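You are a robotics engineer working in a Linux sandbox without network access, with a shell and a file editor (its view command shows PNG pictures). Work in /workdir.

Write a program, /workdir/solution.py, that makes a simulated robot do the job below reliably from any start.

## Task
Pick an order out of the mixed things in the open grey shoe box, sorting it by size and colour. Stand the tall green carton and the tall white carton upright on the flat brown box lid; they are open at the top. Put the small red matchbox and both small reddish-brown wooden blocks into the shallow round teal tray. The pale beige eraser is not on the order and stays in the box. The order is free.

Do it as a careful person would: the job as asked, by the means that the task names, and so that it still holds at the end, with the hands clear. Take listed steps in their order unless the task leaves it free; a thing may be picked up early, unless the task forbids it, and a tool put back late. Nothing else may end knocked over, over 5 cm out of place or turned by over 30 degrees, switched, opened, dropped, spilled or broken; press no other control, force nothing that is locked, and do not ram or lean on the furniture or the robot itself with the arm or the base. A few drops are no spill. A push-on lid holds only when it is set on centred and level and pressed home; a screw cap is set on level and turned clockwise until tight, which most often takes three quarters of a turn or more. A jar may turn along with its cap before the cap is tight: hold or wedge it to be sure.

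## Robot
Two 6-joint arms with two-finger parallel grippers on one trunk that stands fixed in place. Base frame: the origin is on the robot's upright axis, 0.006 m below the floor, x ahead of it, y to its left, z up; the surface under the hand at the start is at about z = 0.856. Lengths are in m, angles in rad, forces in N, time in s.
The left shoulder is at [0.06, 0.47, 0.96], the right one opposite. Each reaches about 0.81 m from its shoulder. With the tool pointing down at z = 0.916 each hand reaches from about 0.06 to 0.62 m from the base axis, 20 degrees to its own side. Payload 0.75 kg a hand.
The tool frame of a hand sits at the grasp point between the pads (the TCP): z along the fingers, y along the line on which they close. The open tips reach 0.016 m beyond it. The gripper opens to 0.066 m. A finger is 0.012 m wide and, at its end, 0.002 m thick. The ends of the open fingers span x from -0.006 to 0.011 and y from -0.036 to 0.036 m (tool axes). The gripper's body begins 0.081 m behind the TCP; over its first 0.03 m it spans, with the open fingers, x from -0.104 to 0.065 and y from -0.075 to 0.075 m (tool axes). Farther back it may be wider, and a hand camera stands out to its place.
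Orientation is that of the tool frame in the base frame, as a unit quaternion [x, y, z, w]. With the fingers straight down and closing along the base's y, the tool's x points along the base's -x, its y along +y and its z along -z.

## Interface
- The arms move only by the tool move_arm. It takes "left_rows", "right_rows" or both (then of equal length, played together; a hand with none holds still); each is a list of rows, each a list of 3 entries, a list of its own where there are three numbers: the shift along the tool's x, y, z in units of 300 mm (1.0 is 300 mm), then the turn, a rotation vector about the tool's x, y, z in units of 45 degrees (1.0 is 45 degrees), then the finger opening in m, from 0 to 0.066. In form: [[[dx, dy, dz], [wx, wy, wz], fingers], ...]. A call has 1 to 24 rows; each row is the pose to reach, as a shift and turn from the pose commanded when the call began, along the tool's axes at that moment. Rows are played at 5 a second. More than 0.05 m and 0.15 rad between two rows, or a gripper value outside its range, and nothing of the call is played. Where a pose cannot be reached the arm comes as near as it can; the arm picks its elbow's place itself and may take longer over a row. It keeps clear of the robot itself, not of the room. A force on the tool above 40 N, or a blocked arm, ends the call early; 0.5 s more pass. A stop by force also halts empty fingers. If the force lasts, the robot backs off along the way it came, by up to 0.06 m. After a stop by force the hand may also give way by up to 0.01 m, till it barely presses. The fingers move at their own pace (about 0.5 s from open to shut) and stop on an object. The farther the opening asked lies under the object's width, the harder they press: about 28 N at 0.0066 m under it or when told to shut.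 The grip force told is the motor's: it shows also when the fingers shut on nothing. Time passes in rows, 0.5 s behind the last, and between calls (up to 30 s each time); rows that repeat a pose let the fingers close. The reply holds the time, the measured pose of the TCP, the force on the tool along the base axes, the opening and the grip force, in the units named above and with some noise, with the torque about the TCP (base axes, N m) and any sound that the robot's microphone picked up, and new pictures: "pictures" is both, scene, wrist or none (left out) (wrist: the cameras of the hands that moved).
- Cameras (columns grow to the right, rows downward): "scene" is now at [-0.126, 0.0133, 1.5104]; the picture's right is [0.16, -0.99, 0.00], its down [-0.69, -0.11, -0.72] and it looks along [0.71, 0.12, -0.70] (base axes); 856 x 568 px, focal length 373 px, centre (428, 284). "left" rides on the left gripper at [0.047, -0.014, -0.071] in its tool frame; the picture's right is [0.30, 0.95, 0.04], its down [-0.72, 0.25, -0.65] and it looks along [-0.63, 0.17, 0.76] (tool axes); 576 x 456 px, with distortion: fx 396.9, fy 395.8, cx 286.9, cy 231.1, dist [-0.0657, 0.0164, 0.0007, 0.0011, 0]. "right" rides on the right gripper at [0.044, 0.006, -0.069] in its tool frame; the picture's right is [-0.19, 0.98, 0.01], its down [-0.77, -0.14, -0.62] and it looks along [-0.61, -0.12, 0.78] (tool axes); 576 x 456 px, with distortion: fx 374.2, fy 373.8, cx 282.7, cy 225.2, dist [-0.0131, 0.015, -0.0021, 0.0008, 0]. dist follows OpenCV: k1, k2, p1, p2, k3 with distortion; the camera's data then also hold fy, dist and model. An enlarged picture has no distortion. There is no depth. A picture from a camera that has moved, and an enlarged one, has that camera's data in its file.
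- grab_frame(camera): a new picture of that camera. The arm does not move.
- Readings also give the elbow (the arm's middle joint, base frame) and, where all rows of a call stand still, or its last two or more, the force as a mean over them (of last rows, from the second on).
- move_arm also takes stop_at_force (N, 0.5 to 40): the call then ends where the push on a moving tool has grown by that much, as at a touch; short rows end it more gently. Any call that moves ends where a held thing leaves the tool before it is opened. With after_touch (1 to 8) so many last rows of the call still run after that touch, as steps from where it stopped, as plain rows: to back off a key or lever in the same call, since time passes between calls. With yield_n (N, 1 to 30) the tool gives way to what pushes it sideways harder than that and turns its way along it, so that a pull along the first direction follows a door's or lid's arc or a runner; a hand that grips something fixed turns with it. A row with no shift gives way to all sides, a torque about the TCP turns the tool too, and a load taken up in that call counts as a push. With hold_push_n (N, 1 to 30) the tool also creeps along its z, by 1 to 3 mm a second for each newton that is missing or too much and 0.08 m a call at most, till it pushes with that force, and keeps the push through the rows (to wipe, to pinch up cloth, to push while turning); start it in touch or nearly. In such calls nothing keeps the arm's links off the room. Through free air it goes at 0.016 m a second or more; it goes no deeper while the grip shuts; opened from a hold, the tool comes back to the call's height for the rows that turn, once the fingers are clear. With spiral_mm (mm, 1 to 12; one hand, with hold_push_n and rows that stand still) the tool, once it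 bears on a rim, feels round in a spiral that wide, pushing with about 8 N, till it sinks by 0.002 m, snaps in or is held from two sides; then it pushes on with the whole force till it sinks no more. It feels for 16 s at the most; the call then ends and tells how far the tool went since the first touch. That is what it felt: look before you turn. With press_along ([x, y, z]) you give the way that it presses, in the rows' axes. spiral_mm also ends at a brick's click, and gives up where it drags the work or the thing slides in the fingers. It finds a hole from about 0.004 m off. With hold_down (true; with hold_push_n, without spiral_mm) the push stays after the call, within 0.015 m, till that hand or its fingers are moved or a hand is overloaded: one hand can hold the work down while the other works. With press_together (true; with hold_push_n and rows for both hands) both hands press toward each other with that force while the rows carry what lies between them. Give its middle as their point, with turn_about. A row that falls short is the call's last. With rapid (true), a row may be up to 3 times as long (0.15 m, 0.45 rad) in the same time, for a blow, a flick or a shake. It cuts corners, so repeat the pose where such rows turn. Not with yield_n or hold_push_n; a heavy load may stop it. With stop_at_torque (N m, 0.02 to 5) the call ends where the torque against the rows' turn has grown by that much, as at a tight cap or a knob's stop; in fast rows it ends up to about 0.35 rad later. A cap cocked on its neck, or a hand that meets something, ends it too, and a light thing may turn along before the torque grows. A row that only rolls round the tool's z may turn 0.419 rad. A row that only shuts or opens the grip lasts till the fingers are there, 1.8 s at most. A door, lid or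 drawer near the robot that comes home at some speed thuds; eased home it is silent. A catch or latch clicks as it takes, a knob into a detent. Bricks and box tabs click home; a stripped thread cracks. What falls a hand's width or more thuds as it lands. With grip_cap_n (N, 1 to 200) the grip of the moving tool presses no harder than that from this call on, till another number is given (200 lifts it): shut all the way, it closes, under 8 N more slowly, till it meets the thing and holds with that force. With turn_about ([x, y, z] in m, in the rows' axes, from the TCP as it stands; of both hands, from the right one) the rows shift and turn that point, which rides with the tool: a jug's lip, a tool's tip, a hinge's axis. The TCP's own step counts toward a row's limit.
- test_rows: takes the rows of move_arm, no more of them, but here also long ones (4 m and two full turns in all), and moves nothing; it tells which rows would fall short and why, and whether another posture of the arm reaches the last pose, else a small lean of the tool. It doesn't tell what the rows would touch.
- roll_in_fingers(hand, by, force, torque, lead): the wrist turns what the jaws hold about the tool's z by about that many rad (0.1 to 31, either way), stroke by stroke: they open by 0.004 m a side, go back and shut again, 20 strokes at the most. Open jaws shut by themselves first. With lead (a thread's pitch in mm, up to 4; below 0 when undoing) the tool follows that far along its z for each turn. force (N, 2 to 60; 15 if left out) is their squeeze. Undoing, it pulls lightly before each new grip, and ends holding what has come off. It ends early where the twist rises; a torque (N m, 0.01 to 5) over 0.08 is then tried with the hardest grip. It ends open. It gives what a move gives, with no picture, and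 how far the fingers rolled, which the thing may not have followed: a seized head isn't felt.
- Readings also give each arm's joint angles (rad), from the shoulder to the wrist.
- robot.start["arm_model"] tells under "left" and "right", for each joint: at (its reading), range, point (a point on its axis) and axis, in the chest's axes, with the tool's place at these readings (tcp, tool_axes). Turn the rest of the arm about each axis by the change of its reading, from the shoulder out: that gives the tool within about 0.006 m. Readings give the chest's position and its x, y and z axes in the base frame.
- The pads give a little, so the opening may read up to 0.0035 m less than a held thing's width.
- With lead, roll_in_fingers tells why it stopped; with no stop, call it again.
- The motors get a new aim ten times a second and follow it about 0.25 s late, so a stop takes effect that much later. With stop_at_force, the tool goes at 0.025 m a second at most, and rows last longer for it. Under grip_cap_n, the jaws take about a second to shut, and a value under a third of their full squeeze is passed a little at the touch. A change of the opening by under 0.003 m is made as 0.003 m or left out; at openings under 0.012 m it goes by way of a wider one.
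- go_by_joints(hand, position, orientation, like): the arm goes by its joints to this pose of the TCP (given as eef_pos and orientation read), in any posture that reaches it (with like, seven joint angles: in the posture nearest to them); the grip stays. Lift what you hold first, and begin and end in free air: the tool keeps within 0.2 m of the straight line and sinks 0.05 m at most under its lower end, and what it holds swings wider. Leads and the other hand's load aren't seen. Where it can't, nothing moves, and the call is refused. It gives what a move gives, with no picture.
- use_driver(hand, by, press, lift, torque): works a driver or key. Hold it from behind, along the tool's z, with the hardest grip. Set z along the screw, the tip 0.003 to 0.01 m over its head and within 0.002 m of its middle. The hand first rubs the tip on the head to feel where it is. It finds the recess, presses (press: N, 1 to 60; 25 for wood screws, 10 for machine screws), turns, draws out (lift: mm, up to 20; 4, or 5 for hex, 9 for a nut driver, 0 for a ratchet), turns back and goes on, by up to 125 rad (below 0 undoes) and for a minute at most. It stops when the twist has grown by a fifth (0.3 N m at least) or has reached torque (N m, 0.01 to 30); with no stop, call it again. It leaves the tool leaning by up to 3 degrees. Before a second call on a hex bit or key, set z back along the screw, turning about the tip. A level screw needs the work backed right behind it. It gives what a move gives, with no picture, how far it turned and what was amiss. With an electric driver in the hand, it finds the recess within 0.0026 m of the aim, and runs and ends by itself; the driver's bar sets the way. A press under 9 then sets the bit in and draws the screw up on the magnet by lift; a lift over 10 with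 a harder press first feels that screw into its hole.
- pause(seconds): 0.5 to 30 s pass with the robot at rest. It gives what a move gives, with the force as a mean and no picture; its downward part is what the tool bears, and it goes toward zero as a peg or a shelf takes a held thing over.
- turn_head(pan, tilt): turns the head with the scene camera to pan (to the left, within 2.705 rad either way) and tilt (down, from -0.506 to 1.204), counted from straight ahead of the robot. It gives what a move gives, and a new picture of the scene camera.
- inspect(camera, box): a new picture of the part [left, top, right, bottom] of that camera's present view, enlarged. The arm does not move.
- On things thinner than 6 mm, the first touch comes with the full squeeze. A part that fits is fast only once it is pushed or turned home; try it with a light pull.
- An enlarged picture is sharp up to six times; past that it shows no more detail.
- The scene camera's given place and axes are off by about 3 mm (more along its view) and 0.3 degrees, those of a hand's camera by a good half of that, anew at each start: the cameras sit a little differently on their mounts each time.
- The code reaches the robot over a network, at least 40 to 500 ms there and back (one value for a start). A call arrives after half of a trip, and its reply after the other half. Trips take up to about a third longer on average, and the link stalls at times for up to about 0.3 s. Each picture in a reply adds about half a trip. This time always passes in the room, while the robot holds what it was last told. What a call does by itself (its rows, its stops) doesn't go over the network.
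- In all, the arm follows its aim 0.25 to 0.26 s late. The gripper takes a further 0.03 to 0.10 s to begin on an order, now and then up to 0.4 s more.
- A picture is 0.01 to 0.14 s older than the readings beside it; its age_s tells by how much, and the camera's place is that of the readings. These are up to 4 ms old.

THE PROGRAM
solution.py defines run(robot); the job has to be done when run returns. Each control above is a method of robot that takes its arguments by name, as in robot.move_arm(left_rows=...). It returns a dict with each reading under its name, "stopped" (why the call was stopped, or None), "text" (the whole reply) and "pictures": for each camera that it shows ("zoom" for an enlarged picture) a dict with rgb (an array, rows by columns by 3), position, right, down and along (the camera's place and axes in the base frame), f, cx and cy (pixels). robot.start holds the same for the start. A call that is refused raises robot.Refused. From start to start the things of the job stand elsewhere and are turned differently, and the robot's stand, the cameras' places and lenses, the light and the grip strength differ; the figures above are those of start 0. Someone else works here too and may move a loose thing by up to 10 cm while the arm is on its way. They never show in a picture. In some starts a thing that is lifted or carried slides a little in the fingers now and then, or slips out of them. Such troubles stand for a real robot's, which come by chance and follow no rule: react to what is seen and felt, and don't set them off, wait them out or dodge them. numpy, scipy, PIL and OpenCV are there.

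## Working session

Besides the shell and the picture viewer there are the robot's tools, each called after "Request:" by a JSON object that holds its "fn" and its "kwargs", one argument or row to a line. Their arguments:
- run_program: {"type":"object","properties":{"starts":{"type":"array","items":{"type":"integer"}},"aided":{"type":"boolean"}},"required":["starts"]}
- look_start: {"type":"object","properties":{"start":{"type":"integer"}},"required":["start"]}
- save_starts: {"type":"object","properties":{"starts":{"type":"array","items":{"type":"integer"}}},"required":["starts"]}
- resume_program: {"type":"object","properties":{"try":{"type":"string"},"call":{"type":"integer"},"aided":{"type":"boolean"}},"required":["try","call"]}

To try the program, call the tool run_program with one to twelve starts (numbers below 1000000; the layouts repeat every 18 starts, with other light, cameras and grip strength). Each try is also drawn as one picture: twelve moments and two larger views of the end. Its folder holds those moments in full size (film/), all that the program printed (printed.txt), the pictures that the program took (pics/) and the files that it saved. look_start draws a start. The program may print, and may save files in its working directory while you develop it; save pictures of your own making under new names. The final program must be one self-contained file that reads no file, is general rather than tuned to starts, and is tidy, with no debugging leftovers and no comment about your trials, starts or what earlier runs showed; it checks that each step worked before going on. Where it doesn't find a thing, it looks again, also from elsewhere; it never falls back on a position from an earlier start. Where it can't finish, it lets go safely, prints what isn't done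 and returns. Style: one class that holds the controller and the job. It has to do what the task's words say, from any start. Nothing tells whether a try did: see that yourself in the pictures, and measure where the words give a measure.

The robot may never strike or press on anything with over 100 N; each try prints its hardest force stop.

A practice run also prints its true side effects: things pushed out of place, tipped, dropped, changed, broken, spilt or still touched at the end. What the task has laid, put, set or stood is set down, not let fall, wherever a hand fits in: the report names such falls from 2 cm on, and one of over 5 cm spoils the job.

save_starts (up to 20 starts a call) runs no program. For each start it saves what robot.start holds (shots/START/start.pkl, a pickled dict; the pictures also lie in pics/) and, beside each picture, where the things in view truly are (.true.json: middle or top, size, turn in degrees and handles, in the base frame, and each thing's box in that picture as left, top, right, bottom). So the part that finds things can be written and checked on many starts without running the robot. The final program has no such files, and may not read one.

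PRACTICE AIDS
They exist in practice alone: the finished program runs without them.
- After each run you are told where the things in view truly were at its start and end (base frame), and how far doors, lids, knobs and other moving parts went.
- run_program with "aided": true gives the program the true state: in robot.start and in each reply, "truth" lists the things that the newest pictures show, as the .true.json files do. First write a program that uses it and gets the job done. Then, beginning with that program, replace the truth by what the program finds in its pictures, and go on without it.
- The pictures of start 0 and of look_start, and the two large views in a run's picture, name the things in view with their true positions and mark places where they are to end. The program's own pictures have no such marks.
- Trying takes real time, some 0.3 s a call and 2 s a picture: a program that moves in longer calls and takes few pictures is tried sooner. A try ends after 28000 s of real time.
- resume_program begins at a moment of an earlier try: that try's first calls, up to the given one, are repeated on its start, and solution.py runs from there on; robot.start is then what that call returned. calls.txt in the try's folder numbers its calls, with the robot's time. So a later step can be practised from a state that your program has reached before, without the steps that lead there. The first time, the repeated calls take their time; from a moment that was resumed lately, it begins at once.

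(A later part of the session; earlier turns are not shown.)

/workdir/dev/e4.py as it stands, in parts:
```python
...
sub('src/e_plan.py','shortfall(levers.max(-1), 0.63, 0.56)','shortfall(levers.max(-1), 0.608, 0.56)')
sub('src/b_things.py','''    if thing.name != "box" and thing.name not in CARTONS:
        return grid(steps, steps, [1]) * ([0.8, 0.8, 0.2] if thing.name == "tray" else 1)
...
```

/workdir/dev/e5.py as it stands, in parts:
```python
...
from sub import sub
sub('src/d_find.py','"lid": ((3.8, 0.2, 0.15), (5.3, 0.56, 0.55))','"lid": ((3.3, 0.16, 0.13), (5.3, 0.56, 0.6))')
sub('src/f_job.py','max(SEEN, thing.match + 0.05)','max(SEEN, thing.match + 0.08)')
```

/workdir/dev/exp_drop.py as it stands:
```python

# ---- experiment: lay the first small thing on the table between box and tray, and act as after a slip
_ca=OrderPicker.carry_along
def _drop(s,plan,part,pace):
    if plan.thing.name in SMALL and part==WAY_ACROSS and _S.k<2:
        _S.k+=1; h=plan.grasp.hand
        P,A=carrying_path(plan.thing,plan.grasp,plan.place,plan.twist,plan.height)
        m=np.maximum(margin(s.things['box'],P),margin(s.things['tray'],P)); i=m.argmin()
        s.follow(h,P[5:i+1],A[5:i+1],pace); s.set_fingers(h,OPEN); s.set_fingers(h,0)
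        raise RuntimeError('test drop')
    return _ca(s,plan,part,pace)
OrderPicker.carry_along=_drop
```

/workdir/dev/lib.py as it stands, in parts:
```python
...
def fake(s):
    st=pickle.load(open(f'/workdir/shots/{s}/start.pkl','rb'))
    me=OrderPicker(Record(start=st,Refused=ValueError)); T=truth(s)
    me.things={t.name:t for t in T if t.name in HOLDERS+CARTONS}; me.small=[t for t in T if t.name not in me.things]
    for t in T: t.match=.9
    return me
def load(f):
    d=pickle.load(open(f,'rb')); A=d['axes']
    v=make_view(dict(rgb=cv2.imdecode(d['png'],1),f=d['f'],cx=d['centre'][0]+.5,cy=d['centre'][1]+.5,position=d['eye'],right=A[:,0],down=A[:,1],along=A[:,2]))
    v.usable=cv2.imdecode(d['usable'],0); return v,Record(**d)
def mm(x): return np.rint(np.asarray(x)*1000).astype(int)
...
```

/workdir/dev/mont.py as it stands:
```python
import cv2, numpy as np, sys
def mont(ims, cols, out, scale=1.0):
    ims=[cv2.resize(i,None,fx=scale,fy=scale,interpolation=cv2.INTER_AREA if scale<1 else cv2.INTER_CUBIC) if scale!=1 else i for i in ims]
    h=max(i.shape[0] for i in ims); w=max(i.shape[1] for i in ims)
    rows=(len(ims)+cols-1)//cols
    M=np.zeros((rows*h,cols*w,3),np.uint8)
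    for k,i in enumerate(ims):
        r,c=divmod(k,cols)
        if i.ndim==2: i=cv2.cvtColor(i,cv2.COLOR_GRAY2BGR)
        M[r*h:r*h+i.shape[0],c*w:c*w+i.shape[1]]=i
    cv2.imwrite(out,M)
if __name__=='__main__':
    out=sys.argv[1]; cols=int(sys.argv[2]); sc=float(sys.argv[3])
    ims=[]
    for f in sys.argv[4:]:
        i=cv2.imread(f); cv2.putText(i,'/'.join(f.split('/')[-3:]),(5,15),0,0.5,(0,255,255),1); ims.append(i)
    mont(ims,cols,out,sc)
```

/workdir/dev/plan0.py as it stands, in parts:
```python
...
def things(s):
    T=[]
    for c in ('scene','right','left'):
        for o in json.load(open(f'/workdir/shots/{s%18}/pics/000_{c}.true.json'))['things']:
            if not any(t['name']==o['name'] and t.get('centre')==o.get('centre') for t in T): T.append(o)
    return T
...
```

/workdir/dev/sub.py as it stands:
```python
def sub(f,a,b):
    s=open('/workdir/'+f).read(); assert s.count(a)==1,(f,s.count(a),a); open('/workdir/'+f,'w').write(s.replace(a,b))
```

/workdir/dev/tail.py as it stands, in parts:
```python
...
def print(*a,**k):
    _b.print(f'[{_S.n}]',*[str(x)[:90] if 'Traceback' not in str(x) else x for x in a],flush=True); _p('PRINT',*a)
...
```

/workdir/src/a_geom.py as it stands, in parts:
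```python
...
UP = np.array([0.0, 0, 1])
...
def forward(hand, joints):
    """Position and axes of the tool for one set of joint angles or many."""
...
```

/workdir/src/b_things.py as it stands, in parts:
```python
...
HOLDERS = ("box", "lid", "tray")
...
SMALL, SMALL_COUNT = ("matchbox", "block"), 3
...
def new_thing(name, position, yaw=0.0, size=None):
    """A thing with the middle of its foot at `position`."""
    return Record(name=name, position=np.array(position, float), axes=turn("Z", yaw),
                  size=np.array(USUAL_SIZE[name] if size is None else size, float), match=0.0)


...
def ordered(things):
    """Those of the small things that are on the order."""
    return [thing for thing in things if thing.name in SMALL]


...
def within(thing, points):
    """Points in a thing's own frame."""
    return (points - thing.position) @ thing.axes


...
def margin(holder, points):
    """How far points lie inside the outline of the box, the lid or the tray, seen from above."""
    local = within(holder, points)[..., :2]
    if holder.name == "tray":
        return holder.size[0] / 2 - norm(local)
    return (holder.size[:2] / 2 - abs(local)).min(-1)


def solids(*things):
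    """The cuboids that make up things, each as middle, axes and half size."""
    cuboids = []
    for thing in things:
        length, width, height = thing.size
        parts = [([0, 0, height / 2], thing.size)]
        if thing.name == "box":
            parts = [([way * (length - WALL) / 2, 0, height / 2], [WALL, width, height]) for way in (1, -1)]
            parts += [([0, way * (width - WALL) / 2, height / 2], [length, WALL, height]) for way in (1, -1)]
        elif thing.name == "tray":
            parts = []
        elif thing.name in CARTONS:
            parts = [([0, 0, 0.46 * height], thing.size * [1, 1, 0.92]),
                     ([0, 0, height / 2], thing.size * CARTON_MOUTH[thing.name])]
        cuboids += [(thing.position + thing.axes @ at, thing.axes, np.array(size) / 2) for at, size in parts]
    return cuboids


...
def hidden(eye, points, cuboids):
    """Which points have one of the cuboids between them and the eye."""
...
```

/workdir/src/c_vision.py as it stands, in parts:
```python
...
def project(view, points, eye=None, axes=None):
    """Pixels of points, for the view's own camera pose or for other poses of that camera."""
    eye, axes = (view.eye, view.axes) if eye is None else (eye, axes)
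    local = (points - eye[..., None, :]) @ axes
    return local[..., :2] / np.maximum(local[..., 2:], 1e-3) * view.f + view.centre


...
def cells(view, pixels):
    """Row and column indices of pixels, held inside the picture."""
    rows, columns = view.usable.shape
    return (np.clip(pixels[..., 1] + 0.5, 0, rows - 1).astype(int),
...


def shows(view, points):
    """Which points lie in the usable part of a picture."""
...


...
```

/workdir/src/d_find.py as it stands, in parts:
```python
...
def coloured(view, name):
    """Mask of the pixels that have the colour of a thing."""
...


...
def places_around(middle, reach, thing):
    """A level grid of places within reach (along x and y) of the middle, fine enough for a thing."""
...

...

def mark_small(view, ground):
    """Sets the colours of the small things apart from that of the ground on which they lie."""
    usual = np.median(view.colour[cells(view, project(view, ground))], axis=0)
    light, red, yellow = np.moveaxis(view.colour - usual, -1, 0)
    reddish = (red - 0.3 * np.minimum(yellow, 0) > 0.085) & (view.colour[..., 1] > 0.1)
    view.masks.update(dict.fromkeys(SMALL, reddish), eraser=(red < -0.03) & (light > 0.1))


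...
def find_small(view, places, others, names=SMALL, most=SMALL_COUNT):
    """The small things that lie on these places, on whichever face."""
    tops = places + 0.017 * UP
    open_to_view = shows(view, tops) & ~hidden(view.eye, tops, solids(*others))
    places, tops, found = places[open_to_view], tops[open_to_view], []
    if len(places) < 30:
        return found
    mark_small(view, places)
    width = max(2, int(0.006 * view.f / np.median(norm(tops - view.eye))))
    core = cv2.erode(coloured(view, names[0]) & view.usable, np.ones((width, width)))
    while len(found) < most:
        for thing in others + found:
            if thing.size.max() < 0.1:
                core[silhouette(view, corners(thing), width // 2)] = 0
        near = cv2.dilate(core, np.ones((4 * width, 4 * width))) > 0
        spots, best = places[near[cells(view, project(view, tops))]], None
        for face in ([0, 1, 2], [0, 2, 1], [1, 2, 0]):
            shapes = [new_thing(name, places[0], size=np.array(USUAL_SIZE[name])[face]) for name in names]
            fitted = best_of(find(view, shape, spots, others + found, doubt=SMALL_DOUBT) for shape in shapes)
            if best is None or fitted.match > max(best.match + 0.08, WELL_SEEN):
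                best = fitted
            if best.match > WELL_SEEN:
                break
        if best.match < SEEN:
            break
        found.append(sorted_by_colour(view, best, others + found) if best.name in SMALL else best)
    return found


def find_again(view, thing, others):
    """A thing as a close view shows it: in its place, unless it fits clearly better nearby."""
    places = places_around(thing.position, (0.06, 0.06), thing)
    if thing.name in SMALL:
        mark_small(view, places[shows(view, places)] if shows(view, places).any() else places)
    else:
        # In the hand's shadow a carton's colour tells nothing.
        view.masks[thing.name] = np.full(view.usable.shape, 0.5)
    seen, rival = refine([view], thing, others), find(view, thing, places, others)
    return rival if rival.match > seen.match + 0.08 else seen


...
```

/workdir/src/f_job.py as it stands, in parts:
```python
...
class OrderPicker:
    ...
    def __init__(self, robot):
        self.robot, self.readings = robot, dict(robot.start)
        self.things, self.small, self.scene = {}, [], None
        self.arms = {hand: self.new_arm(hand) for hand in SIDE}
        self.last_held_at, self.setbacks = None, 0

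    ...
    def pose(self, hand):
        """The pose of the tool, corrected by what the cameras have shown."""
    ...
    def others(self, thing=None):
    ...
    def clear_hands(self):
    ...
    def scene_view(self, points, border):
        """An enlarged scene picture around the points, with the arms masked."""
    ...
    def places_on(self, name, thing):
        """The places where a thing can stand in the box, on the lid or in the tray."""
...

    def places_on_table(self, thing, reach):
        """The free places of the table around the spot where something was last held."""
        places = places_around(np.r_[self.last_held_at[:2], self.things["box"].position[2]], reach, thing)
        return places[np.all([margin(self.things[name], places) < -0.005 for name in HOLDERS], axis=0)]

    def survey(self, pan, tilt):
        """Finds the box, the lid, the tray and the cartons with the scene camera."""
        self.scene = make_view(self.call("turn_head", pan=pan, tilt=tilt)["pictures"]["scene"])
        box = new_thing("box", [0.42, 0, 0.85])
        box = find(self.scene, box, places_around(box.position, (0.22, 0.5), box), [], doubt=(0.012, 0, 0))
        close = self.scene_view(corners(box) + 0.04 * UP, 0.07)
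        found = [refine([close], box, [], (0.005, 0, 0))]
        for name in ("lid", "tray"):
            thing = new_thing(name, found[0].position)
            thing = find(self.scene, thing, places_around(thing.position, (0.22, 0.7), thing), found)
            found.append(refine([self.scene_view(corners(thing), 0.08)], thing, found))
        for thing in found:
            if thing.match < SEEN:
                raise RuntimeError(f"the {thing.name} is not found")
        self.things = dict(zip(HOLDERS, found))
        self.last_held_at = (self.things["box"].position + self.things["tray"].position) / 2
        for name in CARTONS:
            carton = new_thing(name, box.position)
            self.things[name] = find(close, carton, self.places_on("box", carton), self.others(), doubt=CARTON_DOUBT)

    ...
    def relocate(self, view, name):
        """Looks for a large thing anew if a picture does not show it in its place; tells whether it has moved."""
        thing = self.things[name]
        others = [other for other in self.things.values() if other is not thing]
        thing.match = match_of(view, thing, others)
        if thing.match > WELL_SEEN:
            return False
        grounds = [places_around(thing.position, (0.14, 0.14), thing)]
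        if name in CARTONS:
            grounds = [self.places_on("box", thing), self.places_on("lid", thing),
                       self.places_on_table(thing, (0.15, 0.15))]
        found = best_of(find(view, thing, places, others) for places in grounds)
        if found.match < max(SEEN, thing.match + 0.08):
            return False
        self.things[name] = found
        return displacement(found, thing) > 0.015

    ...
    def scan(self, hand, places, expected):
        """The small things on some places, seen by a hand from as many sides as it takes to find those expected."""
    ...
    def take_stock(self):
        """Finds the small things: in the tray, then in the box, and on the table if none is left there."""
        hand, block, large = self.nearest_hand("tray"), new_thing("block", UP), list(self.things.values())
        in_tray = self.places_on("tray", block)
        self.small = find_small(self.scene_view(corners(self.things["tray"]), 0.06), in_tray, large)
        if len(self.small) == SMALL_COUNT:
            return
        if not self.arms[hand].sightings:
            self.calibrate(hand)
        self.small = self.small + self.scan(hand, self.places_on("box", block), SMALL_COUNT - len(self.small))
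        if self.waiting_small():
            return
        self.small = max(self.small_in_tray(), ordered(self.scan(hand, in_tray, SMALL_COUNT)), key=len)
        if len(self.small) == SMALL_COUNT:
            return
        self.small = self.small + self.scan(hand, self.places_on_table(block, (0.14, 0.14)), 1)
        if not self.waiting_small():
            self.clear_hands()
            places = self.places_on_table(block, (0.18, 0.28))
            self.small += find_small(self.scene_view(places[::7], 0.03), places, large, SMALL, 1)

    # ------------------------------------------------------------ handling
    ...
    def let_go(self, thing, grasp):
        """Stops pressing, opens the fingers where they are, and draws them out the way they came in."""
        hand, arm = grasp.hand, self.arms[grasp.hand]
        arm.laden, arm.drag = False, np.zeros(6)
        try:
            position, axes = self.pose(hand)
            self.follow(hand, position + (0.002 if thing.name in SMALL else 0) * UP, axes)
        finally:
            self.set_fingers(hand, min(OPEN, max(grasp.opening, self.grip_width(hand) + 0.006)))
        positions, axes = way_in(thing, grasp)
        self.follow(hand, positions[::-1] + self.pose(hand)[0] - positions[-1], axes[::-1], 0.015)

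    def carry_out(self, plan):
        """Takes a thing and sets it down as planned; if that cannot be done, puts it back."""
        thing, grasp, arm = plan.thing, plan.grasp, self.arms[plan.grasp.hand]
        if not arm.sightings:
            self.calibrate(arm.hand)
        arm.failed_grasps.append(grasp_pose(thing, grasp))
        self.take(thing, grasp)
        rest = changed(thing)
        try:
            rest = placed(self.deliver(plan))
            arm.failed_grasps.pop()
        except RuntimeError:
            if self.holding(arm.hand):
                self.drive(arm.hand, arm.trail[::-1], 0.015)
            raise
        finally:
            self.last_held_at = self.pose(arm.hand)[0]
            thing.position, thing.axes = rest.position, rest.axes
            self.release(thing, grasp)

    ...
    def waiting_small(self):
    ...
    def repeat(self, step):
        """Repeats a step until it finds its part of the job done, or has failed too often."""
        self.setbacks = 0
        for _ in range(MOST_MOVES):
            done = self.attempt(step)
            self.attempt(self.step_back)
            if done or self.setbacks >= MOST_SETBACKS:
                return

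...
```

View /tmp/a.png

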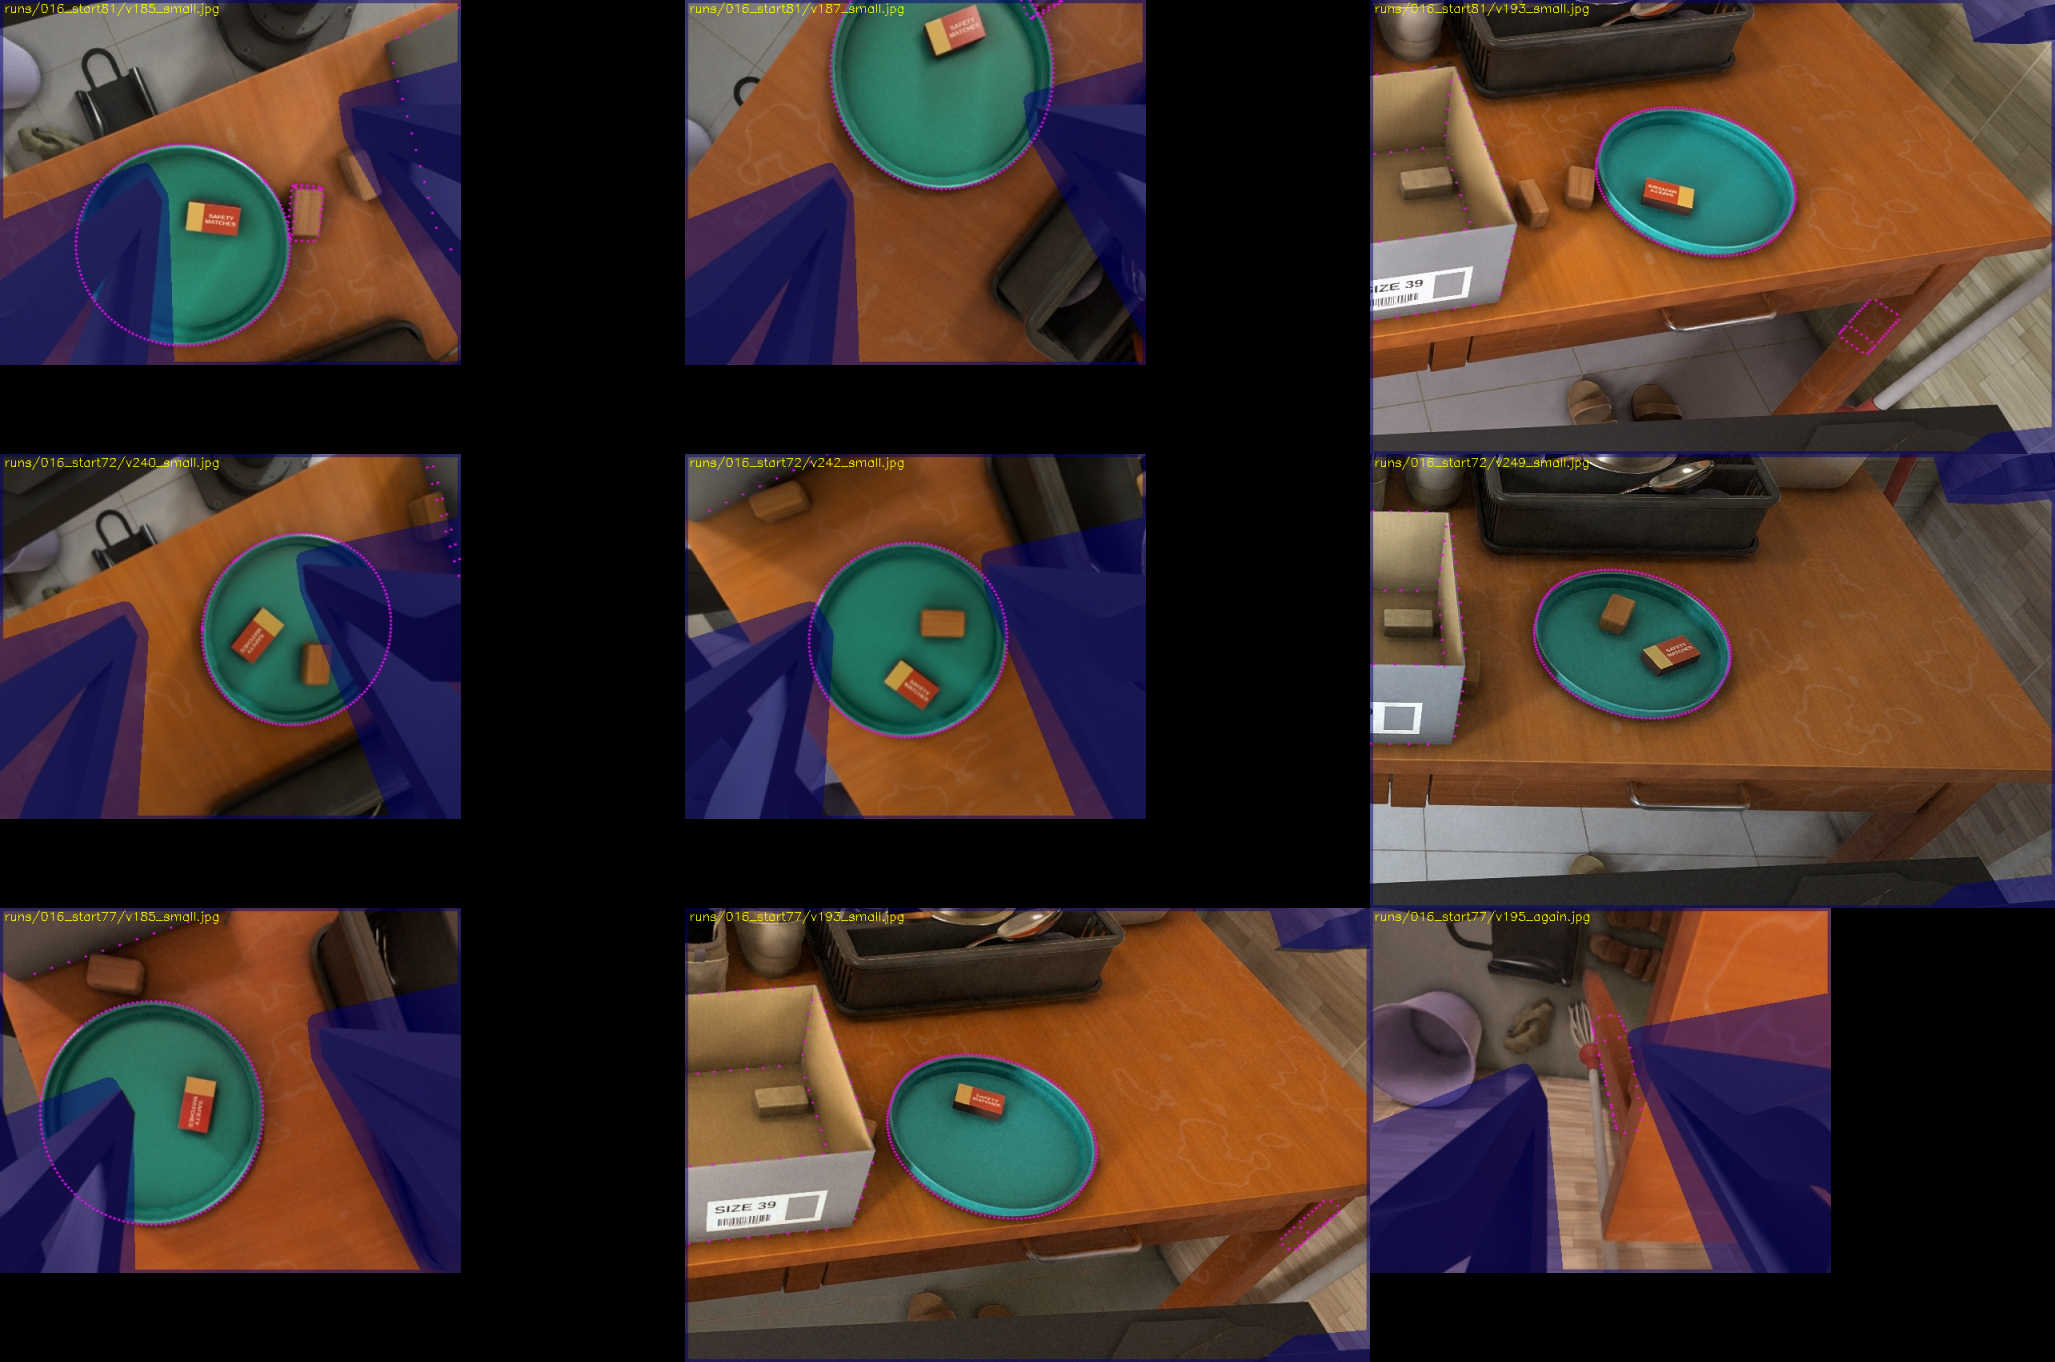

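```bash
cd /workdir && python3 - <<'E'
import sys; sys.path.insert(0,'dev')
from sub import sub
sub('src/f_job.py','''    def places_on_table(self, thing, reach):
        """The free places of the table around the spot where something was last held."""
        places = places_around(np.r_[self.last_held_at[:2], self.things["box"].position[2]], reach, thing)
        return places[np.all([margin(self.things[name], places) < -0.005 for name in HOLDERS], axis=0)]
''','''    def places_beside(self, name, thing):
        """The free places of the table to the left and the right of the lid or the tray."""
        places = places_around(self.things[name].position, (0.17, 0.25), thing)
        free = np.all([margin(self.things[holder], places) < -0.008 for holder in HOLDERS], axis=0)
        return places[free & (abs(within(self.things["box"], places)[:, 0]) < 0.125)]
''')
sub('src/f_job.py','''        self.last_held_at = (self.things["box"].position + self.things["tray"].position) / 2
''','')
sub('src/f_job.py','''            self.last_held_at = self.pose(arm.hand)[0]
''','')
sub('src/f_job.py','self.last_held_at, self.setbacks = None, 0','self.setbacks = 0')
sub('src/f_job.py','''self.places_on("lid", thing),
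                       self.places_on_table(thing, (0.15, 0.15))]''','''self.places_on("lid", thing), self.places_beside("lid", thing)]''')
sub('src/f_job.py','''        self.small = self.small + self.scan(hand, self.places_on_table(block, (0.14, 0.14)), 1)
        if not self.waiting_small():
            self.clear_hands()
            places = self.places_on_table(block, (0.18, 0.28))
            self.small += find_small(self.scene_view(places[::7], 0.03), places, large, SMALL, 1)
''','''        beside = self.places_beside("tray", block)
        near_box = beside[:, 1] > self.things["tray"].position[1]
        for places in (beside[near_box], beside[~near_box]):
            if not self.waiting_small():
                self.small += self.scan(hand, places, SMALL_COUNT - len(ordered(self.small)))
''')
sub('src/d_find.py','''    view.masks.update(dict.fromkeys(SMALL, reddish), eraser=(red < -0.03) & (light > 0.1))
''','''    if usual[1] > 0.42:
        # The table is as red as the blocks, so there the outline has to tell.
        reddish = 0.4 * (red > -0.25)
    view.masks.update(dict.fromkeys(SMALL, reddish), eraser=(red < -0.03) & (light > 0.1))
''')
sub('src/d_find.py','cv2.erode(coloured(view, names[0]) & view.usable,','cv2.erode((coloured(view, names[0]) > 0) & view.usable,')
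E
cat > dev/t14.py <<'E'
exec(open('/workdir/dev/lib.py').read())
from multiprocessing import Pool
SEEN=.45
def one(f):
    v,d=load(f); me=fake(0); me.things=d.things; P=me.places_beside('tray',new_thing('block',UP)); t=time.time()
    ok=shows(v,P+.017*UP)&~hidden(v.eye,P+.017*UP,solids(*d.things.values()))
    u=np.median(v.colour[cells(v,project(v,P[ok]))],axis=0)
    r=find_small(v,P,list(d.things.values()))
    return f[14:26]+f' red {u[1]:.2f} '+' '.join(f'{x.name[0]}{mm(x.position[:2])}h{mm(x.size[2])} {x.match:.2f}' for x in r)+f' {time.time()-t:.0f}s'
F=[f'runs/016_start{s}/d{n}_{c}.pkl' for s,L in ((81,(178,180,182,185,187,190,193)),(72,(233,236,238,240,242,245,249)),(77,(178,181,183,185,187,190,193))) for n,c in zip(L,['right']*6+['scene'])]
with Pool(2) as P:
    for r in P.imap(one,F): print(r)
E
export OMP_NUM_THREADS=1 OPENBLAS_NUM_THREADS=1; python3 dev/t14.py; python3 - <<'E'
exec(open('/workdir/dev/lib.py').read())
import os
out=[]
for r in sorted(glob.glob('runs/01[0-25]_*'))+glob.glob('runs/014*'):
    fs=[f for f in sorted(glob.glob(r+'/v*_small.jpg'))+sorted(glob.glob(r+'/v*_again.jpg'))[-2:] if os.path.exists(r+'/d'+f.split('/v')[1][:3]+'_right.pkl')]
    o=[]
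    for f in fs[:1]+fs[-2:]:
        try: v,d=load(r+'/d'+f.split('/v')[1][:3]+'_right.pkl')
        except Exception: continue
        me=fake(0); me.things=d.things; P=me.places_on('box',new_thing('block',UP)); P=P[shows(v,P)&~hidden(v.eye,P,solids(d.things['box']))]
        if len(P): o.append(np.median(v.colour[cells(v,project(v,P))],axis=0)[1])
    if o: out.append(max(o))
print('floor red',np.sort(np.array(out)*100).round())
E
```

```text
81/d178_righ red 0.52 b[ 445 -276]h19 0.59 12s
81/d180_righ red 0.49 b[ 445 -276]h19 0.59 8s
81/d182_righ red 0.51 b[ 445 -276]h19 0.58 b[ 422 -214]h19 0.52 14s
81/d185_righ red 0.51 b[ 443 -276]h19 0.61 b[ 336 -416]h20 0.48 b[ 493 -294]h20 0.46 14s
81/d187_righ red 0.54  4s
81/d190_righ red 0.53  5s
81/d193_scen red 0.57 b[ 440 -273]h20 0.59 b[ 425 -211]h20 0.46 30s
72/d233_righ red 0.56  5s
72/d236_righ red 0.55  4s
72/d238_righ red 0.56 b[ 396 -164]h19 0.53 11s
72/d240_righ red 0.57 b[ 397 -164]h20 0.49 10s
72/d242_righ red 0.56 b[ 396 -157]h19 0.53 12s
72/d245_righ red 0.56  5s
72/d249_scen red 0.47  9s
77/d178_righ red 0.69  4s
77/d181_righ red 0.68  3s
77/d183_righ red 0.69 b[ 376 -224]h19 0.65 7s
77/d185_righ red 0.69 b[ 376 -223]h19 0.62 9s
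77/d187_righ red 0.69 b[ 375 -225]h20 0.56 10s
77/d190_righ red 0.69  4s
77/d193_scen red 0.62  7s
floor red [16. 19. 20. 23. 23. 25. 25. 26. 26. 26. 26. 27. 27. 27. 28. 28. 28. 30. 30. 30. 31. 31. 32. 33. 34. 34. 37. 37.]
```

```bash
cd /workdir && python3 - <<'E'
import sys; sys.path.insert(0,'dev')
from sub import sub
sub('src/d_find.py','''    if usual[1] > 0.42:
        # The table is as red as the blocks, so there the outline has to tell.
        reddish = 0.4 * (red > -0.25)
''','''    if is_table:
        # The table is as red as the blocks, so there the outline has to tell.
        reddish = 0.68 * (view.colour[..., 1] > 0.3)
''')
sub('src/d_find.py','def mark_small(view, ground):','def mark_small(view, ground, is_table):')
sub('src/d_find.py','    mark_small(view, places)\n','    mark_small(view, places, on_table(places[0], others))\n')
sub('src/d_find.py','''        mark_small(view, places[shows(view, places)] if shows(view, places).any() else places)
''','''        shown = shows(view, places)
        mark_small(view, places[shown] if shown.any() else places, on_table(thing.position, others))
''')
sub('src/b_things.py','''def solids(*things):''','''def on_table(points, things):
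    """Which points lie outside the box, the lid and the tray, seen from above."""
    return np.all([margin(thing, points) < -0.005 for thing in things if thing.name in HOLDERS], axis=0)


def solids(*things):''')
sub('src/f_job.py','''        free = np.all([margin(self.things[holder], places) < -0.008 for holder in HOLDERS], axis=0)
        return places[free & (abs(within(self.things["box"], places)[:, 0]) < 0.125)]
''','''        in_line = abs(within(self.things["box"], places)[:, 0]) < 0.125
        return places[in_line & on_table(places, self.others())]
''')
E
sed -i 's/_S.k<2/_S.k<1/' dev/exp_drop.py; bash dev/build.sh; cat dev/exp_drop.py >> solution.py
```

```text
1563 solution.py
```

Request:
{"fn": "run_program", "kwargs": {
  "starts": [81,72,87],
  "aided": true
}}

```text
start 81: the program ran to its end; ended at 519 s after 227 calls; force stops 0; side effects: none; picture: runs/017_start81/film.png
truly, at the start (base frame, m): pasta box middle [0.387, 0.129, 0.944], turned -178.0 degrees; box lid middle [0.35, 0.34, 0.861], turned -83.0 degrees; fragrant rice box middle [0.395, 0.041, 0.929], turned -160.0 degrees; matchbox middle [0.346, -0.039, 0.855], turned 97.0 degrees; teal lid top [0.448, -0.403, 0.847], turned -127.0 degrees; cedar block middle [0.471, -0.038, 0.857], turned 162.0 degrees; cedar block middle [0.405, -0.054, 0.857], turned 64.0 degrees; shoe box middle [0.396, 0.008, 0.904], turned -83.0 degrees; suede eraser middle [0.455, -0.106, 0.857], turned -83.0 degrees; tub lid middle [0.448, -0.403, 0.854], turned -127.0 degrees; lace end middle [0.688, -0.036, 0.9]
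truly, at the end (base frame, m): pasta box middle [0.347, 0.397, 0.975], turned -163.0 degrees; box lid middle [0.351, 0.34, 0.861], turned -83.0 degrees; fragrant rice box middle [0.362, 0.285, 0.96], turned -160.0 degrees; matchbox middle [0.426, -0.37, 0.855], turned 67.0 degrees; teal lid top [0.449, -0.404, 0.847], turned -127.0 degrees; cedar block middle [0.493, -0.403, 0.857], turned 148.0 degrees; cedar block middle [0.427, -0.442, 0.857], turned 36.0 degrees; tub lid middle [0.449, -0.404, 0.854], turned -127.0 degrees; serving spoon middle [0.637, -0.328, 0.91], turned -81.0 degrees; shoe tongue middle [0.711, 0.509, 0.97], turned to 0.1 degrees (shut 0.0, open 60.0); lace end middle [0.677, 0.526, 0.916]; lace end middle [0.686, 0.48, 0.915]; mesh scourer middle [0.662, -0.451, 0.889]
truly, parts that move: shoe tongue turns from 0 (shut) to 60 (open) degrees: 0.1 at the start, -1.1 to 0.1 on the way, 0.1 at the end; right eyelet flap turns from 0 (shut) to 95 (open) degrees: -0.4 at the start, -0.4 to -0.4 on the way, -0.4 at the end; left eyelet flap turns from 0 (shut) to 95 (open) degrees: -0.5 at the start, -0.5 to -0.5 on the way, -0.5 at the end; left table drawer slides from 0 (shut) to 320 (open) mm: 0 at the start, 0 to 0 on the way, 0 at the end; shoe tongue turns from 0 (shut) to 60 (open) degrees: -1.1 at the start, -1.1 to -1.1 on the way, -1.1 at the end; shoe tongue turns from 0 (shut) to 60 (open) degrees: -0.3 at the start, -0.3 to -0.3 on the way, -0.3 at the end; shoe tongue turns from 0 (shut) to 60 (open) degrees: 0.1 at the start, 0.1 to 0.1 on the way, 0.1 at the end; shoe tongue turns from 0 (shut) to 60 (open) degrees: 0 at the start, 0 to 0 on the way, 0 at the end
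[99] Setback: test drop
[227] The order is complete.

start 72: the program ran to its end; ended at 616 s after 243 calls; force stops 0; side effects: none; picture: runs/017_start72/film.png
truly, at the start (base frame, m): pasta box middle [0.447, 0.14, 0.949], turned 8.0 degrees; box lid middle [0.448, 0.361, 0.874], turned -94.0 degrees; fragrant rice box middle [0.437, 0.067, 0.947], turned -176.0 degrees; matchbox middle [0.439, -0.022, 0.867], turned -76.0 degrees; teal lid top [0.433, -0.334, 0.86], turned -173.0 degrees; cedar block middle [0.509, -0.015, 0.869], turned 140.0 degrees; shoe box middle [0.432, 0.027, 0.916], turned -94.0 degrees; suede eraser middle [0.469, -0.096, 0.87], turned -94.0 degrees; tub lid middle [0.433, -0.334, 0.866], turned -173.0 degrees
truly, at the end (base frame, m): pasta box middle [0.451, 0.417, 0.98], turned 24.0 degrees; box lid middle [0.448, 0.361, 0.874], turned -94.0 degrees; fragrant rice box middle [0.449, 0.3, 0.978], turned -176.0 degrees; matchbox middle [0.399, -0.379, 0.867], turned -87.0 degrees; teal lid top [0.42, -0.342, 0.86], turned -175.0 degrees; cedar block middle [0.405, -0.304, 0.87], turned 166.0 degrees; cedar block middle [0.467, -0.344, 0.87], turned 21.0 degrees; tub lid middle [0.42, -0.342, 0.866], turned -175.0 degrees; serving spoon middle [0.607, -0.347, 0.922], turned -92.0 degrees; mesh scourer middle [0.609, -0.473, 0.901]; steel bowl middle [0.689, -0.379, 0.982], turned -94.0 degrees; table spoon middle [0.623, -0.33, 0.879], turned -95.0 degrees
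truly, parts that move: shoe tongue turns from 0 (shut) to 60 (open) degrees: -1.1 at the start, -1.1 to 0.1 on the way, -1.1 at the end; right eyelet flap turns from 0 (shut) to 95 (open) degrees: -0.4 at the start, -0.4 to -0.4 on the way, -0.4 at the end; left table drawer slides from 0 (shut) to 320 (open) mm: 0 at the start, 0 to 0 on the way, 0 at the end; shoe tongue turns from 0 (shut) to 60 (open) degrees: -1.1 at the start, -1.1 to -1.1 on the way, -1.1 at the end; shoe tongue turns from 0 (shut) to 60 (open) degrees: -0.3 at the start, -0.3 to -0.3 on the way, -0.3 at the end; shoe tongue turns from 0 (shut) to 60 (open) degrees: 0.1 at the start, 0.1 to 0.1 on the way, 0.1 at the end; shoe tongue turns from 0 (shut) to 60 (open) degrees: 0 at the start, 0 to 0 on the way, 0 at the end; left eyelet flap turns from 0 (shut) to 95 (open) degrees: -0.5 at the start, -0.5 to -0.5 on the way, -0.5 at the end
[87] Setback: the matchbox is not where it was
[109] Setback: test drop
[243] The order is complete.

start 87: the program ran to its end; ended at 554 s after 224 calls; force stops 0; side effects: none; picture: runs/017_start87/film.png
truly, at the start (base frame, m): pasta box middle [0.406, 0.18, 0.957], turned -171.0 degrees; box lid middle [0.378, 0.394, 0.868], turned -87.0 degrees; fragrant rice box middle [0.4, 0.097, 0.943], turned 5.0 degrees; matchbox middle [0.35, 0.017, 0.861], turned 93.0 degrees; teal lid top [0.436, -0.362, 0.854], turned -115.0 degrees; cedar block middle [0.461, 0.022, 0.863], turned -68.0 degrees; cedar block middle [0.403, 0.026, 0.863], turned -84.0 degrees; shoe box middle [0.403, 0.06, 0.91], turned -87.0 degrees; suede eraser middle [0.455, -0.057, 0.864], turned -87.0 degrees; tub lid middle [0.436, -0.362, 0.86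], turned -115.0 degrees; left table drawer middle [0.451, 0.241, 0.75], slid to 0.0 (shut 0.0, open 0.32)
truly, at the end (base frame, m): pasta box middle [0.371, 0.441, 0.988], turned -156.0 degrees; box lid middle [0.378, 0.394, 0.868], turned -87.0 degrees; fragrant rice box middle [0.379, 0.332, 0.974], turned 20.0 degrees; matchbox middle [0.416, -0.337, 0.861], turned 79.0 degrees; teal lid top [0.438, -0.365, 0.854], turned -113.0 degrees; cedar block middle [0.498, -0.369, 0.863], turned -83.0 degrees; cedar block middle [0.419, -0.403, 0.863], turned -164.0 degrees; tub lid middle [0.438, -0.365, 0.86], turned -113.0 degrees; serving spoon middle [0.623, -0.289, 0.916], turned -85.0 degrees; mesh scourer middle [0.641, -0.414, 0.895]
truly, parts that move: left table drawer slides from 0 (shut) to 320 (open) mm: 0 at the start, 0 to 0 on the way, 0 at the end; shoe tongue turns from 0 (shut) to 60 (open) degrees: -1.1 at the start, -1.1 to 0.1 on the way, -1.1 at the end; shoe tongue turns from 0 (shut) to 60 (open) degrees: -1.1 at the start, -1.1 to -1.1 on the way, -1.1 at the end; right eyelet flap turns from 0 (shut) to 95 (open) degrees: -0.4 at the start, -0.4 to -0.4 on the way, -0.4 at the end; shoe tongue turns from 0 (shut) to 60 (open) degrees: -0.3 at the start, -0.3 to -0.3 on the way, -0.3 at the end; shoe tongue turns from 0 (shut) to 60 (open) degrees: 0.1 at the start, 0.1 to 0.1 on the way, 0.1 at the end; shoe tongue turns from 0 (shut) to 60 (open) degrees: 0 at the start, 0 to 0 on the way, 0 at the end; left eyelet flap turns from 0 (shut) to 95 (open) degrees: -0.6 at the start, -0.6 to -0.6 on the way, -0.6 at the end
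[96] Setback: test drop
[224] The order is complete.
```

```bash
cd /workdir && for r in 017_start72 015_start77 015_start73; do echo == $r; grep -B3 -A1 "fingers right 0.0[3-6]" runs/$r/log.txt | grep -v "^--" | cut -c1-90; python3 - <<E
exec(open('/workdir/dev/lib.py').read())
m=pickle.load(open('runs/$r/moves.pkl','rb'))
for i,x in enumerate(m):
    if x['hand']=='right' and x['opening']>0 and m[i-1]['opening']==0 and m[i-1]['hand']=='right':
        print([(y['n'],round(forward('right',y['q'])[0][2]*1000,1).item(),y['F'][2]) for y in m[i-2:i+1]])
E
done; tail -qn1 runs/017_*/log.txt
```

```text
== 017_start72
[106 280]   r [ 436   20 1031] lag [ 2  0 -3] F [-1  2 -8] M -0.35 w 31
[107 284]   r [ 460 -203 1025] lag [ 1  1 -2] F [19  9  5] M 0.39 w 31
[108 285] TEXT ['heard: thud'] [[0.44, 0.26, 1.39, 0.41, 1.27, -1.26]]
[108 285]   fingers right 0.066 0.0655 0.1
[109 290]   fingers right 0 0.0 25.6
[143 375]   r [ 471 -341  880] lag [ 0 -1  1] F [1 0 7] M 0.07 w 47
[144 377]   r [ 471 -340  880] lag [0 0 4] F [ 2  0 10] M 0.54 w 47
[145 379]   r [ 473 -339  880] lag [1 1 7] F [ 1 -3 15] M 0.62 w 47
[147 382]   fingers right 0.066 0.0657 0.1
[148 384]   r [ 463 -342  926] lag [-1  0 -4] F [ 0  1 -9] M -0.39 w 66
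[183 474]   r [ 402 -306  880] lag [0 1 3] F [-1  3  6] M -0.16 w 27
[184 476]   r [ 403 -306  879] lag [0 1 5] F [-5 -3  8] M -0.2 w 27
[185 478]   r [ 404 -305  878] lag [2 2 6] F [-4  1 11] M -0.29 w 28
[187 481]   fingers right 0.051 0.0503 0.1
[188 483]   r [ 384 -309  928] lag [ 0  1 -1] F [  3  -2 -11] M 0.27 w 50
[230 594]   r [ 407 -390  874] lag [0 0 0] F [3 0 6] M -0.36 w 31
[231 596]   r [ 407 -390  873] lag [0 0 2] F [ 3 -1 10] M -0.46 w 31
[232 598]   r [ 407 -390  872] lag [0 0 5] F [ 1 -1 15] M -0.56 w 31
[234 601]   fingers right 0.053 0.0524 0.1
[235 603]   r [ 401 -390  919] lag [-1 -1 -3] F [  1   0 -10] M 0.37 w 53
[(106, 1038.3, -8.1), (107, 1031.6, 4.9), (108, 1031.2, 3.1)]
[(110, 1128.8, 5.8), (111, 1185.3, 8.9), (115, 1079.6, -6.9)]
[(145, 883.6, 14.9), (146, 884.0, -6.2), (147, 885.7, -4.6)]
[(185, 879.5, 11.1), (186, 879.9, -7.4), (187, 881.2, -7.2)]
[(232, 878.7, 14.6), (233, 878.7, -8.4), (234, 880.0, -5.5)]
== 015_start77
[104 232]   r [ 417 -358  869] lag [-1 -1  0] F [0 0 6] M 0.4 w 29
[105 234]   r [ 418 -358  868] lag [ 0 -1  2] F [ 1  0 11] M 0.38 w 29
[106 235]   r [ 419 -358  868] lag [1 0 5] F [ 2  0 17] M 0.51 w 29
[108 238]   fingers right 0.051 0.0508 0.0
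[109 240]   r [ 418 -359  921] lag [-1 -1 -3] F [-3  0 -9] M -0.4 w 51
[136 306]   r [ 357 -324  876] lag [0 0 0] F [3 1 6] M 0.22 w 49
[137 307]   r [ 356 -325  873] lag [ 0 -1  0] F [1 0 4] M 0.15 w 49
[138 309]   r [ 357 -324  873] lag [0 0 3] F [ 4  1 14] M -0.01 w 49
[140 312]   fingers right 0.066 0.0659 0.1
[141 314]   r [ 362 -321  921] lag [-1  0 -3] F [-1 -2 -9] M -0.22 w 66
[169 378]   r [ 358 -393  873] lag [0 0 0] F [ 3 -1  6] M 0.26 w 28
[170 380]   r [ 359 -393  872] lag [1 0 3] F [ 1 -2 11] M 0.4 w 28
[171 381]   r [ 361 -392  872] lag [2 1 5] F [ 1 -3 18] M 0.53 w 28
[173 384]   fingers right 0.05 0.0504 0.0
[174 386]   r [ 353 -404  916] lag [ 0  0 -2] F [ -1   2 -10] M -0.34 w 50
[(106, 860.8, 17.4), (107, 862.0, -5.6), (108, 861.9, -5.5)]
[(138, 866.1, 13.5), (139, 866.4, -6.9), (140, 867.2, -6.2)]
[(171, 868.0, 17.8), (172, 868.7, -10.4), (173, 869.3, -5.6)]
== 015_start73
[106 248]   r [ 398 -371  867] lag [-1  0 -1] F [2 0 7] M 0.2 w 48
[107 249]   r [ 398 -371  865] lag [0 0 1] F [4 1 9] M 0.13 w 48
[108 251]   r [ 399 -371  865] lag [0 0 3] F [ 6  2 16] M 0.15 w 48
[110 254]   fingers right 0.066 0.0659 0.1
[111 256]   r [ 398 -371  919] lag [-1 -1 -3] F [ -1   1 -10] M -0.16 w 66
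[141 331]   r [ 340 -339  866] lag [-2 -1  0] F [-3 -3  8] M 0.15 w 48
[142 332]   r [ 341 -338  866] lag [-1 -1  3] F [ 0 -2 12] M 0.09 w 48
[143 334]   r [ 342 -338  866] lag [0 0 6] F [ 4 -1 22] M 0.11 w 48
[145 337]   fingers right 0.066 0.0659 0.0
[146 339]   r [ 340 -340  918] lag [-1 -1 -3] F [-1  0 -9] M -0.27 w 66
[174 407]   r [ 339 -405  872] lag [-2  0  0] F [ 2 -3  7] M 0.32 w 29
[175 409]   r [ 340 -405  871] lag [-1  0  2] F [-2 -3 10] M 0.43 w 29
[176 410]   r [ 341 -403  871] lag [0 2 5] F [-2 -1 14] M 0.51 w 29
[178 413]   fingers right 0.051 0.0509 0.0
[179 416]   r [ 331 -415  916] lag [-1  0  0] F [  1   2 -11] M -0.37 w 51
[(108, 871.1, 16.5), (109, 871.8, -5.4), (110, 872.4, -5.6)]
[(143, 874.3, 22.0), (144, 875.2, -7.9), (145, 875.4, -6.7)]
[(176, 880.4, 13.8), (177, 880.7, -10.5), (178, 881.3, -9.6)]
[243 607] END real 501 cpu 75 MB 299
[227 512] END real 451 cpu 60 MB 302
[224 546] END real 455 cpu 66 MB 271
```

```bash
cd /workdir && python3 - <<'E'
import sys; sys.path.insert(0,'dev')
from sub import sub
sub('src/f_job.py','(0.002 if thing.name in SMALL else 0)','(0.005 if thing.name in SMALL else 0)')
E
grep -v "anchor\|small:$\|align\|around" runs/017_start87/log.txt | awk -F'[][]' '{split($2,a," "); if (a[1]>=17 && a[1]<=46 || a[1]>=100 && a[1]<=136) print}' | cut -c1-150
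```

```text
[ 17  33] calibrated left [ -6 -13   3  57 -14  -9  -2   2  -1]
[ 17  33] measured green carton[400 177 856] y9 s[117  54 204] m0.68
[ 17  33] measured white carton[397  95 856] y6 s[121  51 174] m0.85
[ 17  33] PLAN 0.7 left green carton g0.5 w54/66 [180   0  12] off[ -5   0 161] back[ 0  0 95] -> lid[366 445 887] tw15
[ 21  50] again green carton[402 182 857] y9 s[118  54 205] m0.69 shift [1 5 1]
[ 22  53]   l [ 396  181 1097] lag [-1  0  0] F [ 3 -4  7] M -0.18 w 66
[ 23  55]   l [ 397  181 1078] lag [ 0 -1 -3] F [ 15 -16   8] M -0.2 w 66
[ 24  56]   l [ 396  181 1062] lag [ 0  0 -3] F [ 15 -16   7] M -0.29 w 66
[ 25  58]   l [ 397  182 1047] lag [ 0  1 -3] F [ 15 -15   6] M -0.36 w 66
[ 26  60]   l [ 396  182 1032] lag [ 0  1 -2] F [ 14 -14   5] M -0.31 w 66
[ 27  62]   l [ 397  182 1018] lag [0 1 0] F [ 11 -12   5] M -0.19 w 66
[ 28  63]   fingers left 0 0.0529 20.7
[ 29  66]   l [ 397  182 1046] lag [ 1  0 -2] F [  2  -4 -14] M 0.2 w 53
[ 30  69]   l [ 376  199 1172] lag [0 0 0] F [  4  -2 -12] M 0.22 w 53
[ 31  73]   l [ 360  443 1165] lag [-1  1 -1] F [15 -4  5] M -0.29 w 53
[ 33  76]   l [ 361  443 1071] lag [ 0  1 -1] F [15 -2  2] M -0.18 w 53
[ 35  79]   l [ 360  443 1060] lag [-1  1  0] F [13 -2  1] M -0.37 w 53
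[ 36  80]   l [ 360  443 1055] lag [-1  1  0] F [4 2 1] M -0.19 w 53
[ 37  82]   l [ 361  442 1053] lag [0 0 3] F [ 4 -3 16] M -0.6 w 53
[ 39  85]   fingers left 0.066 0.0659 0.1
[ 40  88]   l [ 361  443 1150] lag [-1  0  1] F [-10   3 -10] M 0.23 w 66
[ 45 101] PLAN 0.4 left white carton g0.4 w51/66 [180   0  42] off[ -9   0 136] back[ 0  0 91] -> lid[373 331 887] tw15
[102 243] small: matchbox[344  21 856] y-86 s[49 28 13] m0.92 block[452  27 856] y-68 s[49 29 20] m0.83
[102 243] small: eraser[447 -50 856] y-86 s[53 27 19] m0.85
[108 269] PLAN 1.0 right block g0.9 w49/66 [ 90 -10 -32] off[-2 -3 24] back[ -8 -30  48] -> tray[ 481 -368  855] tw-15
[111 282] again block[449  26 856] y-69 s[49 29 20] m0.82 shift [-4  0  0]
[112 285]   r [419  24 917] lag [ 0  0 -2] F [-12 -23  -1] M 0.08 w 66
[113 286]   r [423  25 909] lag [-1  0 -2] F [-13 -23   0] M -0.2 w 66
[114 288]   r [429  25 902] lag [-1 -1 -1] F [ -7 -12   2] M -0.21 w 66
[115 290]   r [433  24 891] lag [-2 -1 -5] F [ -6 -10   4] M -0.18 w 66
[116 291]   r [439  25 885] lag [-1 -1 -2] F [-11 -20   2] M -0.16 w 66
[117 293]   r [444  27 881] lag [-1  0  1] F [-10 -15   4] M 0.04 w 66
[118 295]   fingers right 0 0.0526 11.8
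[119 297]   r [446  25 908] lag [ 1 -1 -2] F [16 28 -1] M -0.16 w 53
[120 300]   r [ 442   22 1034] lag [ 0 -1  1] F [ 4  6 -5] M -0.11 w 53
[121 305]   r [ 478 -367 1029] lag [0 0 1] F [14  7  4] M -0.19 w 53
[123 308]   r [ 479 -369  910] lag [ 1 -2  1] F [4 1 7] M -0.16 w 53
[125 310]   r [ 478 -369  892] lag [ 0 -2  1] F [3 1 6] M -0.21 w 53
[126 312]   r [ 479 -369  889] lag [ 1 -2  1] F [4 2 6] M -0.19 w 53
[127 314]   r [ 478 -369  886] lag [ 0 -1  0] F [4 1 7] M -0.23 w 53
[128 315]   r [ 478 -366  883] lag [0 1 0] F [3 2 5] M -0.27 w 53
[129 317]   r [ 479 -366  883] lag [1 1 3] F [2 2 8] M -0.15 w 53
[130 319]   r [ 480 -366  882] lag [2 1 5] F [ 4  3 10] M -0.06 w 53
[132 322]   fingers right 0.066 0.0659 0.1
[133 324]   r [ 448 -362  932] lag [0 0 1] F [14  6 -5] M 0.14 w 66
```

```bash
cd /workdir && cat > dev/t15.py <<'E'
exec(open('/workdir/dev/lib.py').read())
from multiprocessing import Pool
import os
SEEN=.48
def one(f):
    v,d=load(f); me=fake(0); me.things=d.things; P=me.places_on('tray' if 'scene' in f else 'box',new_thing('block',UP))
    r=find_small(v,P,list(d.things.values()),SMALL,4)
    return f,[(x.name[0],round(float(x.match),2),mm(x.position[:2]).tolist(),int(mm(x.size[2]))) for x in r]
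F=[]
for r in sorted(sum([glob.glob(f'runs/{a}_*') for a in sys.argv[1:]],[])):
    for f in sorted(glob.glob(r+'/v*_small.jpg')): F+=glob.glob(r+'/d'+f.split('/v')[1][:3]+'_*.pkl')
with Pool(2) as P: R=P.map(one,F,3)
for k in ('scene','right'):
    m=np.array([x[1] for f,r in R if k in f for x in r]); print(k,len([1 for f,r in R if k in f]),np.histogram(m,np.arange(.48,1.01,.04))[0])
for f,r in R:
    if any(.52<x[1]<.7 for x in r): print(f[5:],[x for x in r if x[1]<.7],len(r))
E
export OMP_NUM_THREADS=1 OPENBLAS_NUM_THREADS=1; time python3 dev/t15.py 014 015
```

```text
scene 91 [ 2  0  0  0  0  0  2 10 44 49 28 22  4]
right 57 [ 3  0  0  0  0  4 16 38 41 13  1  1  0]
015_start73/d154_right.pkl [('m', 0.69, [429, -64], 14), ('b', 0.51, [249, 94], 20)] 2
real	2m10.133s
user	4m16.174s
sys	0m0.584s
```

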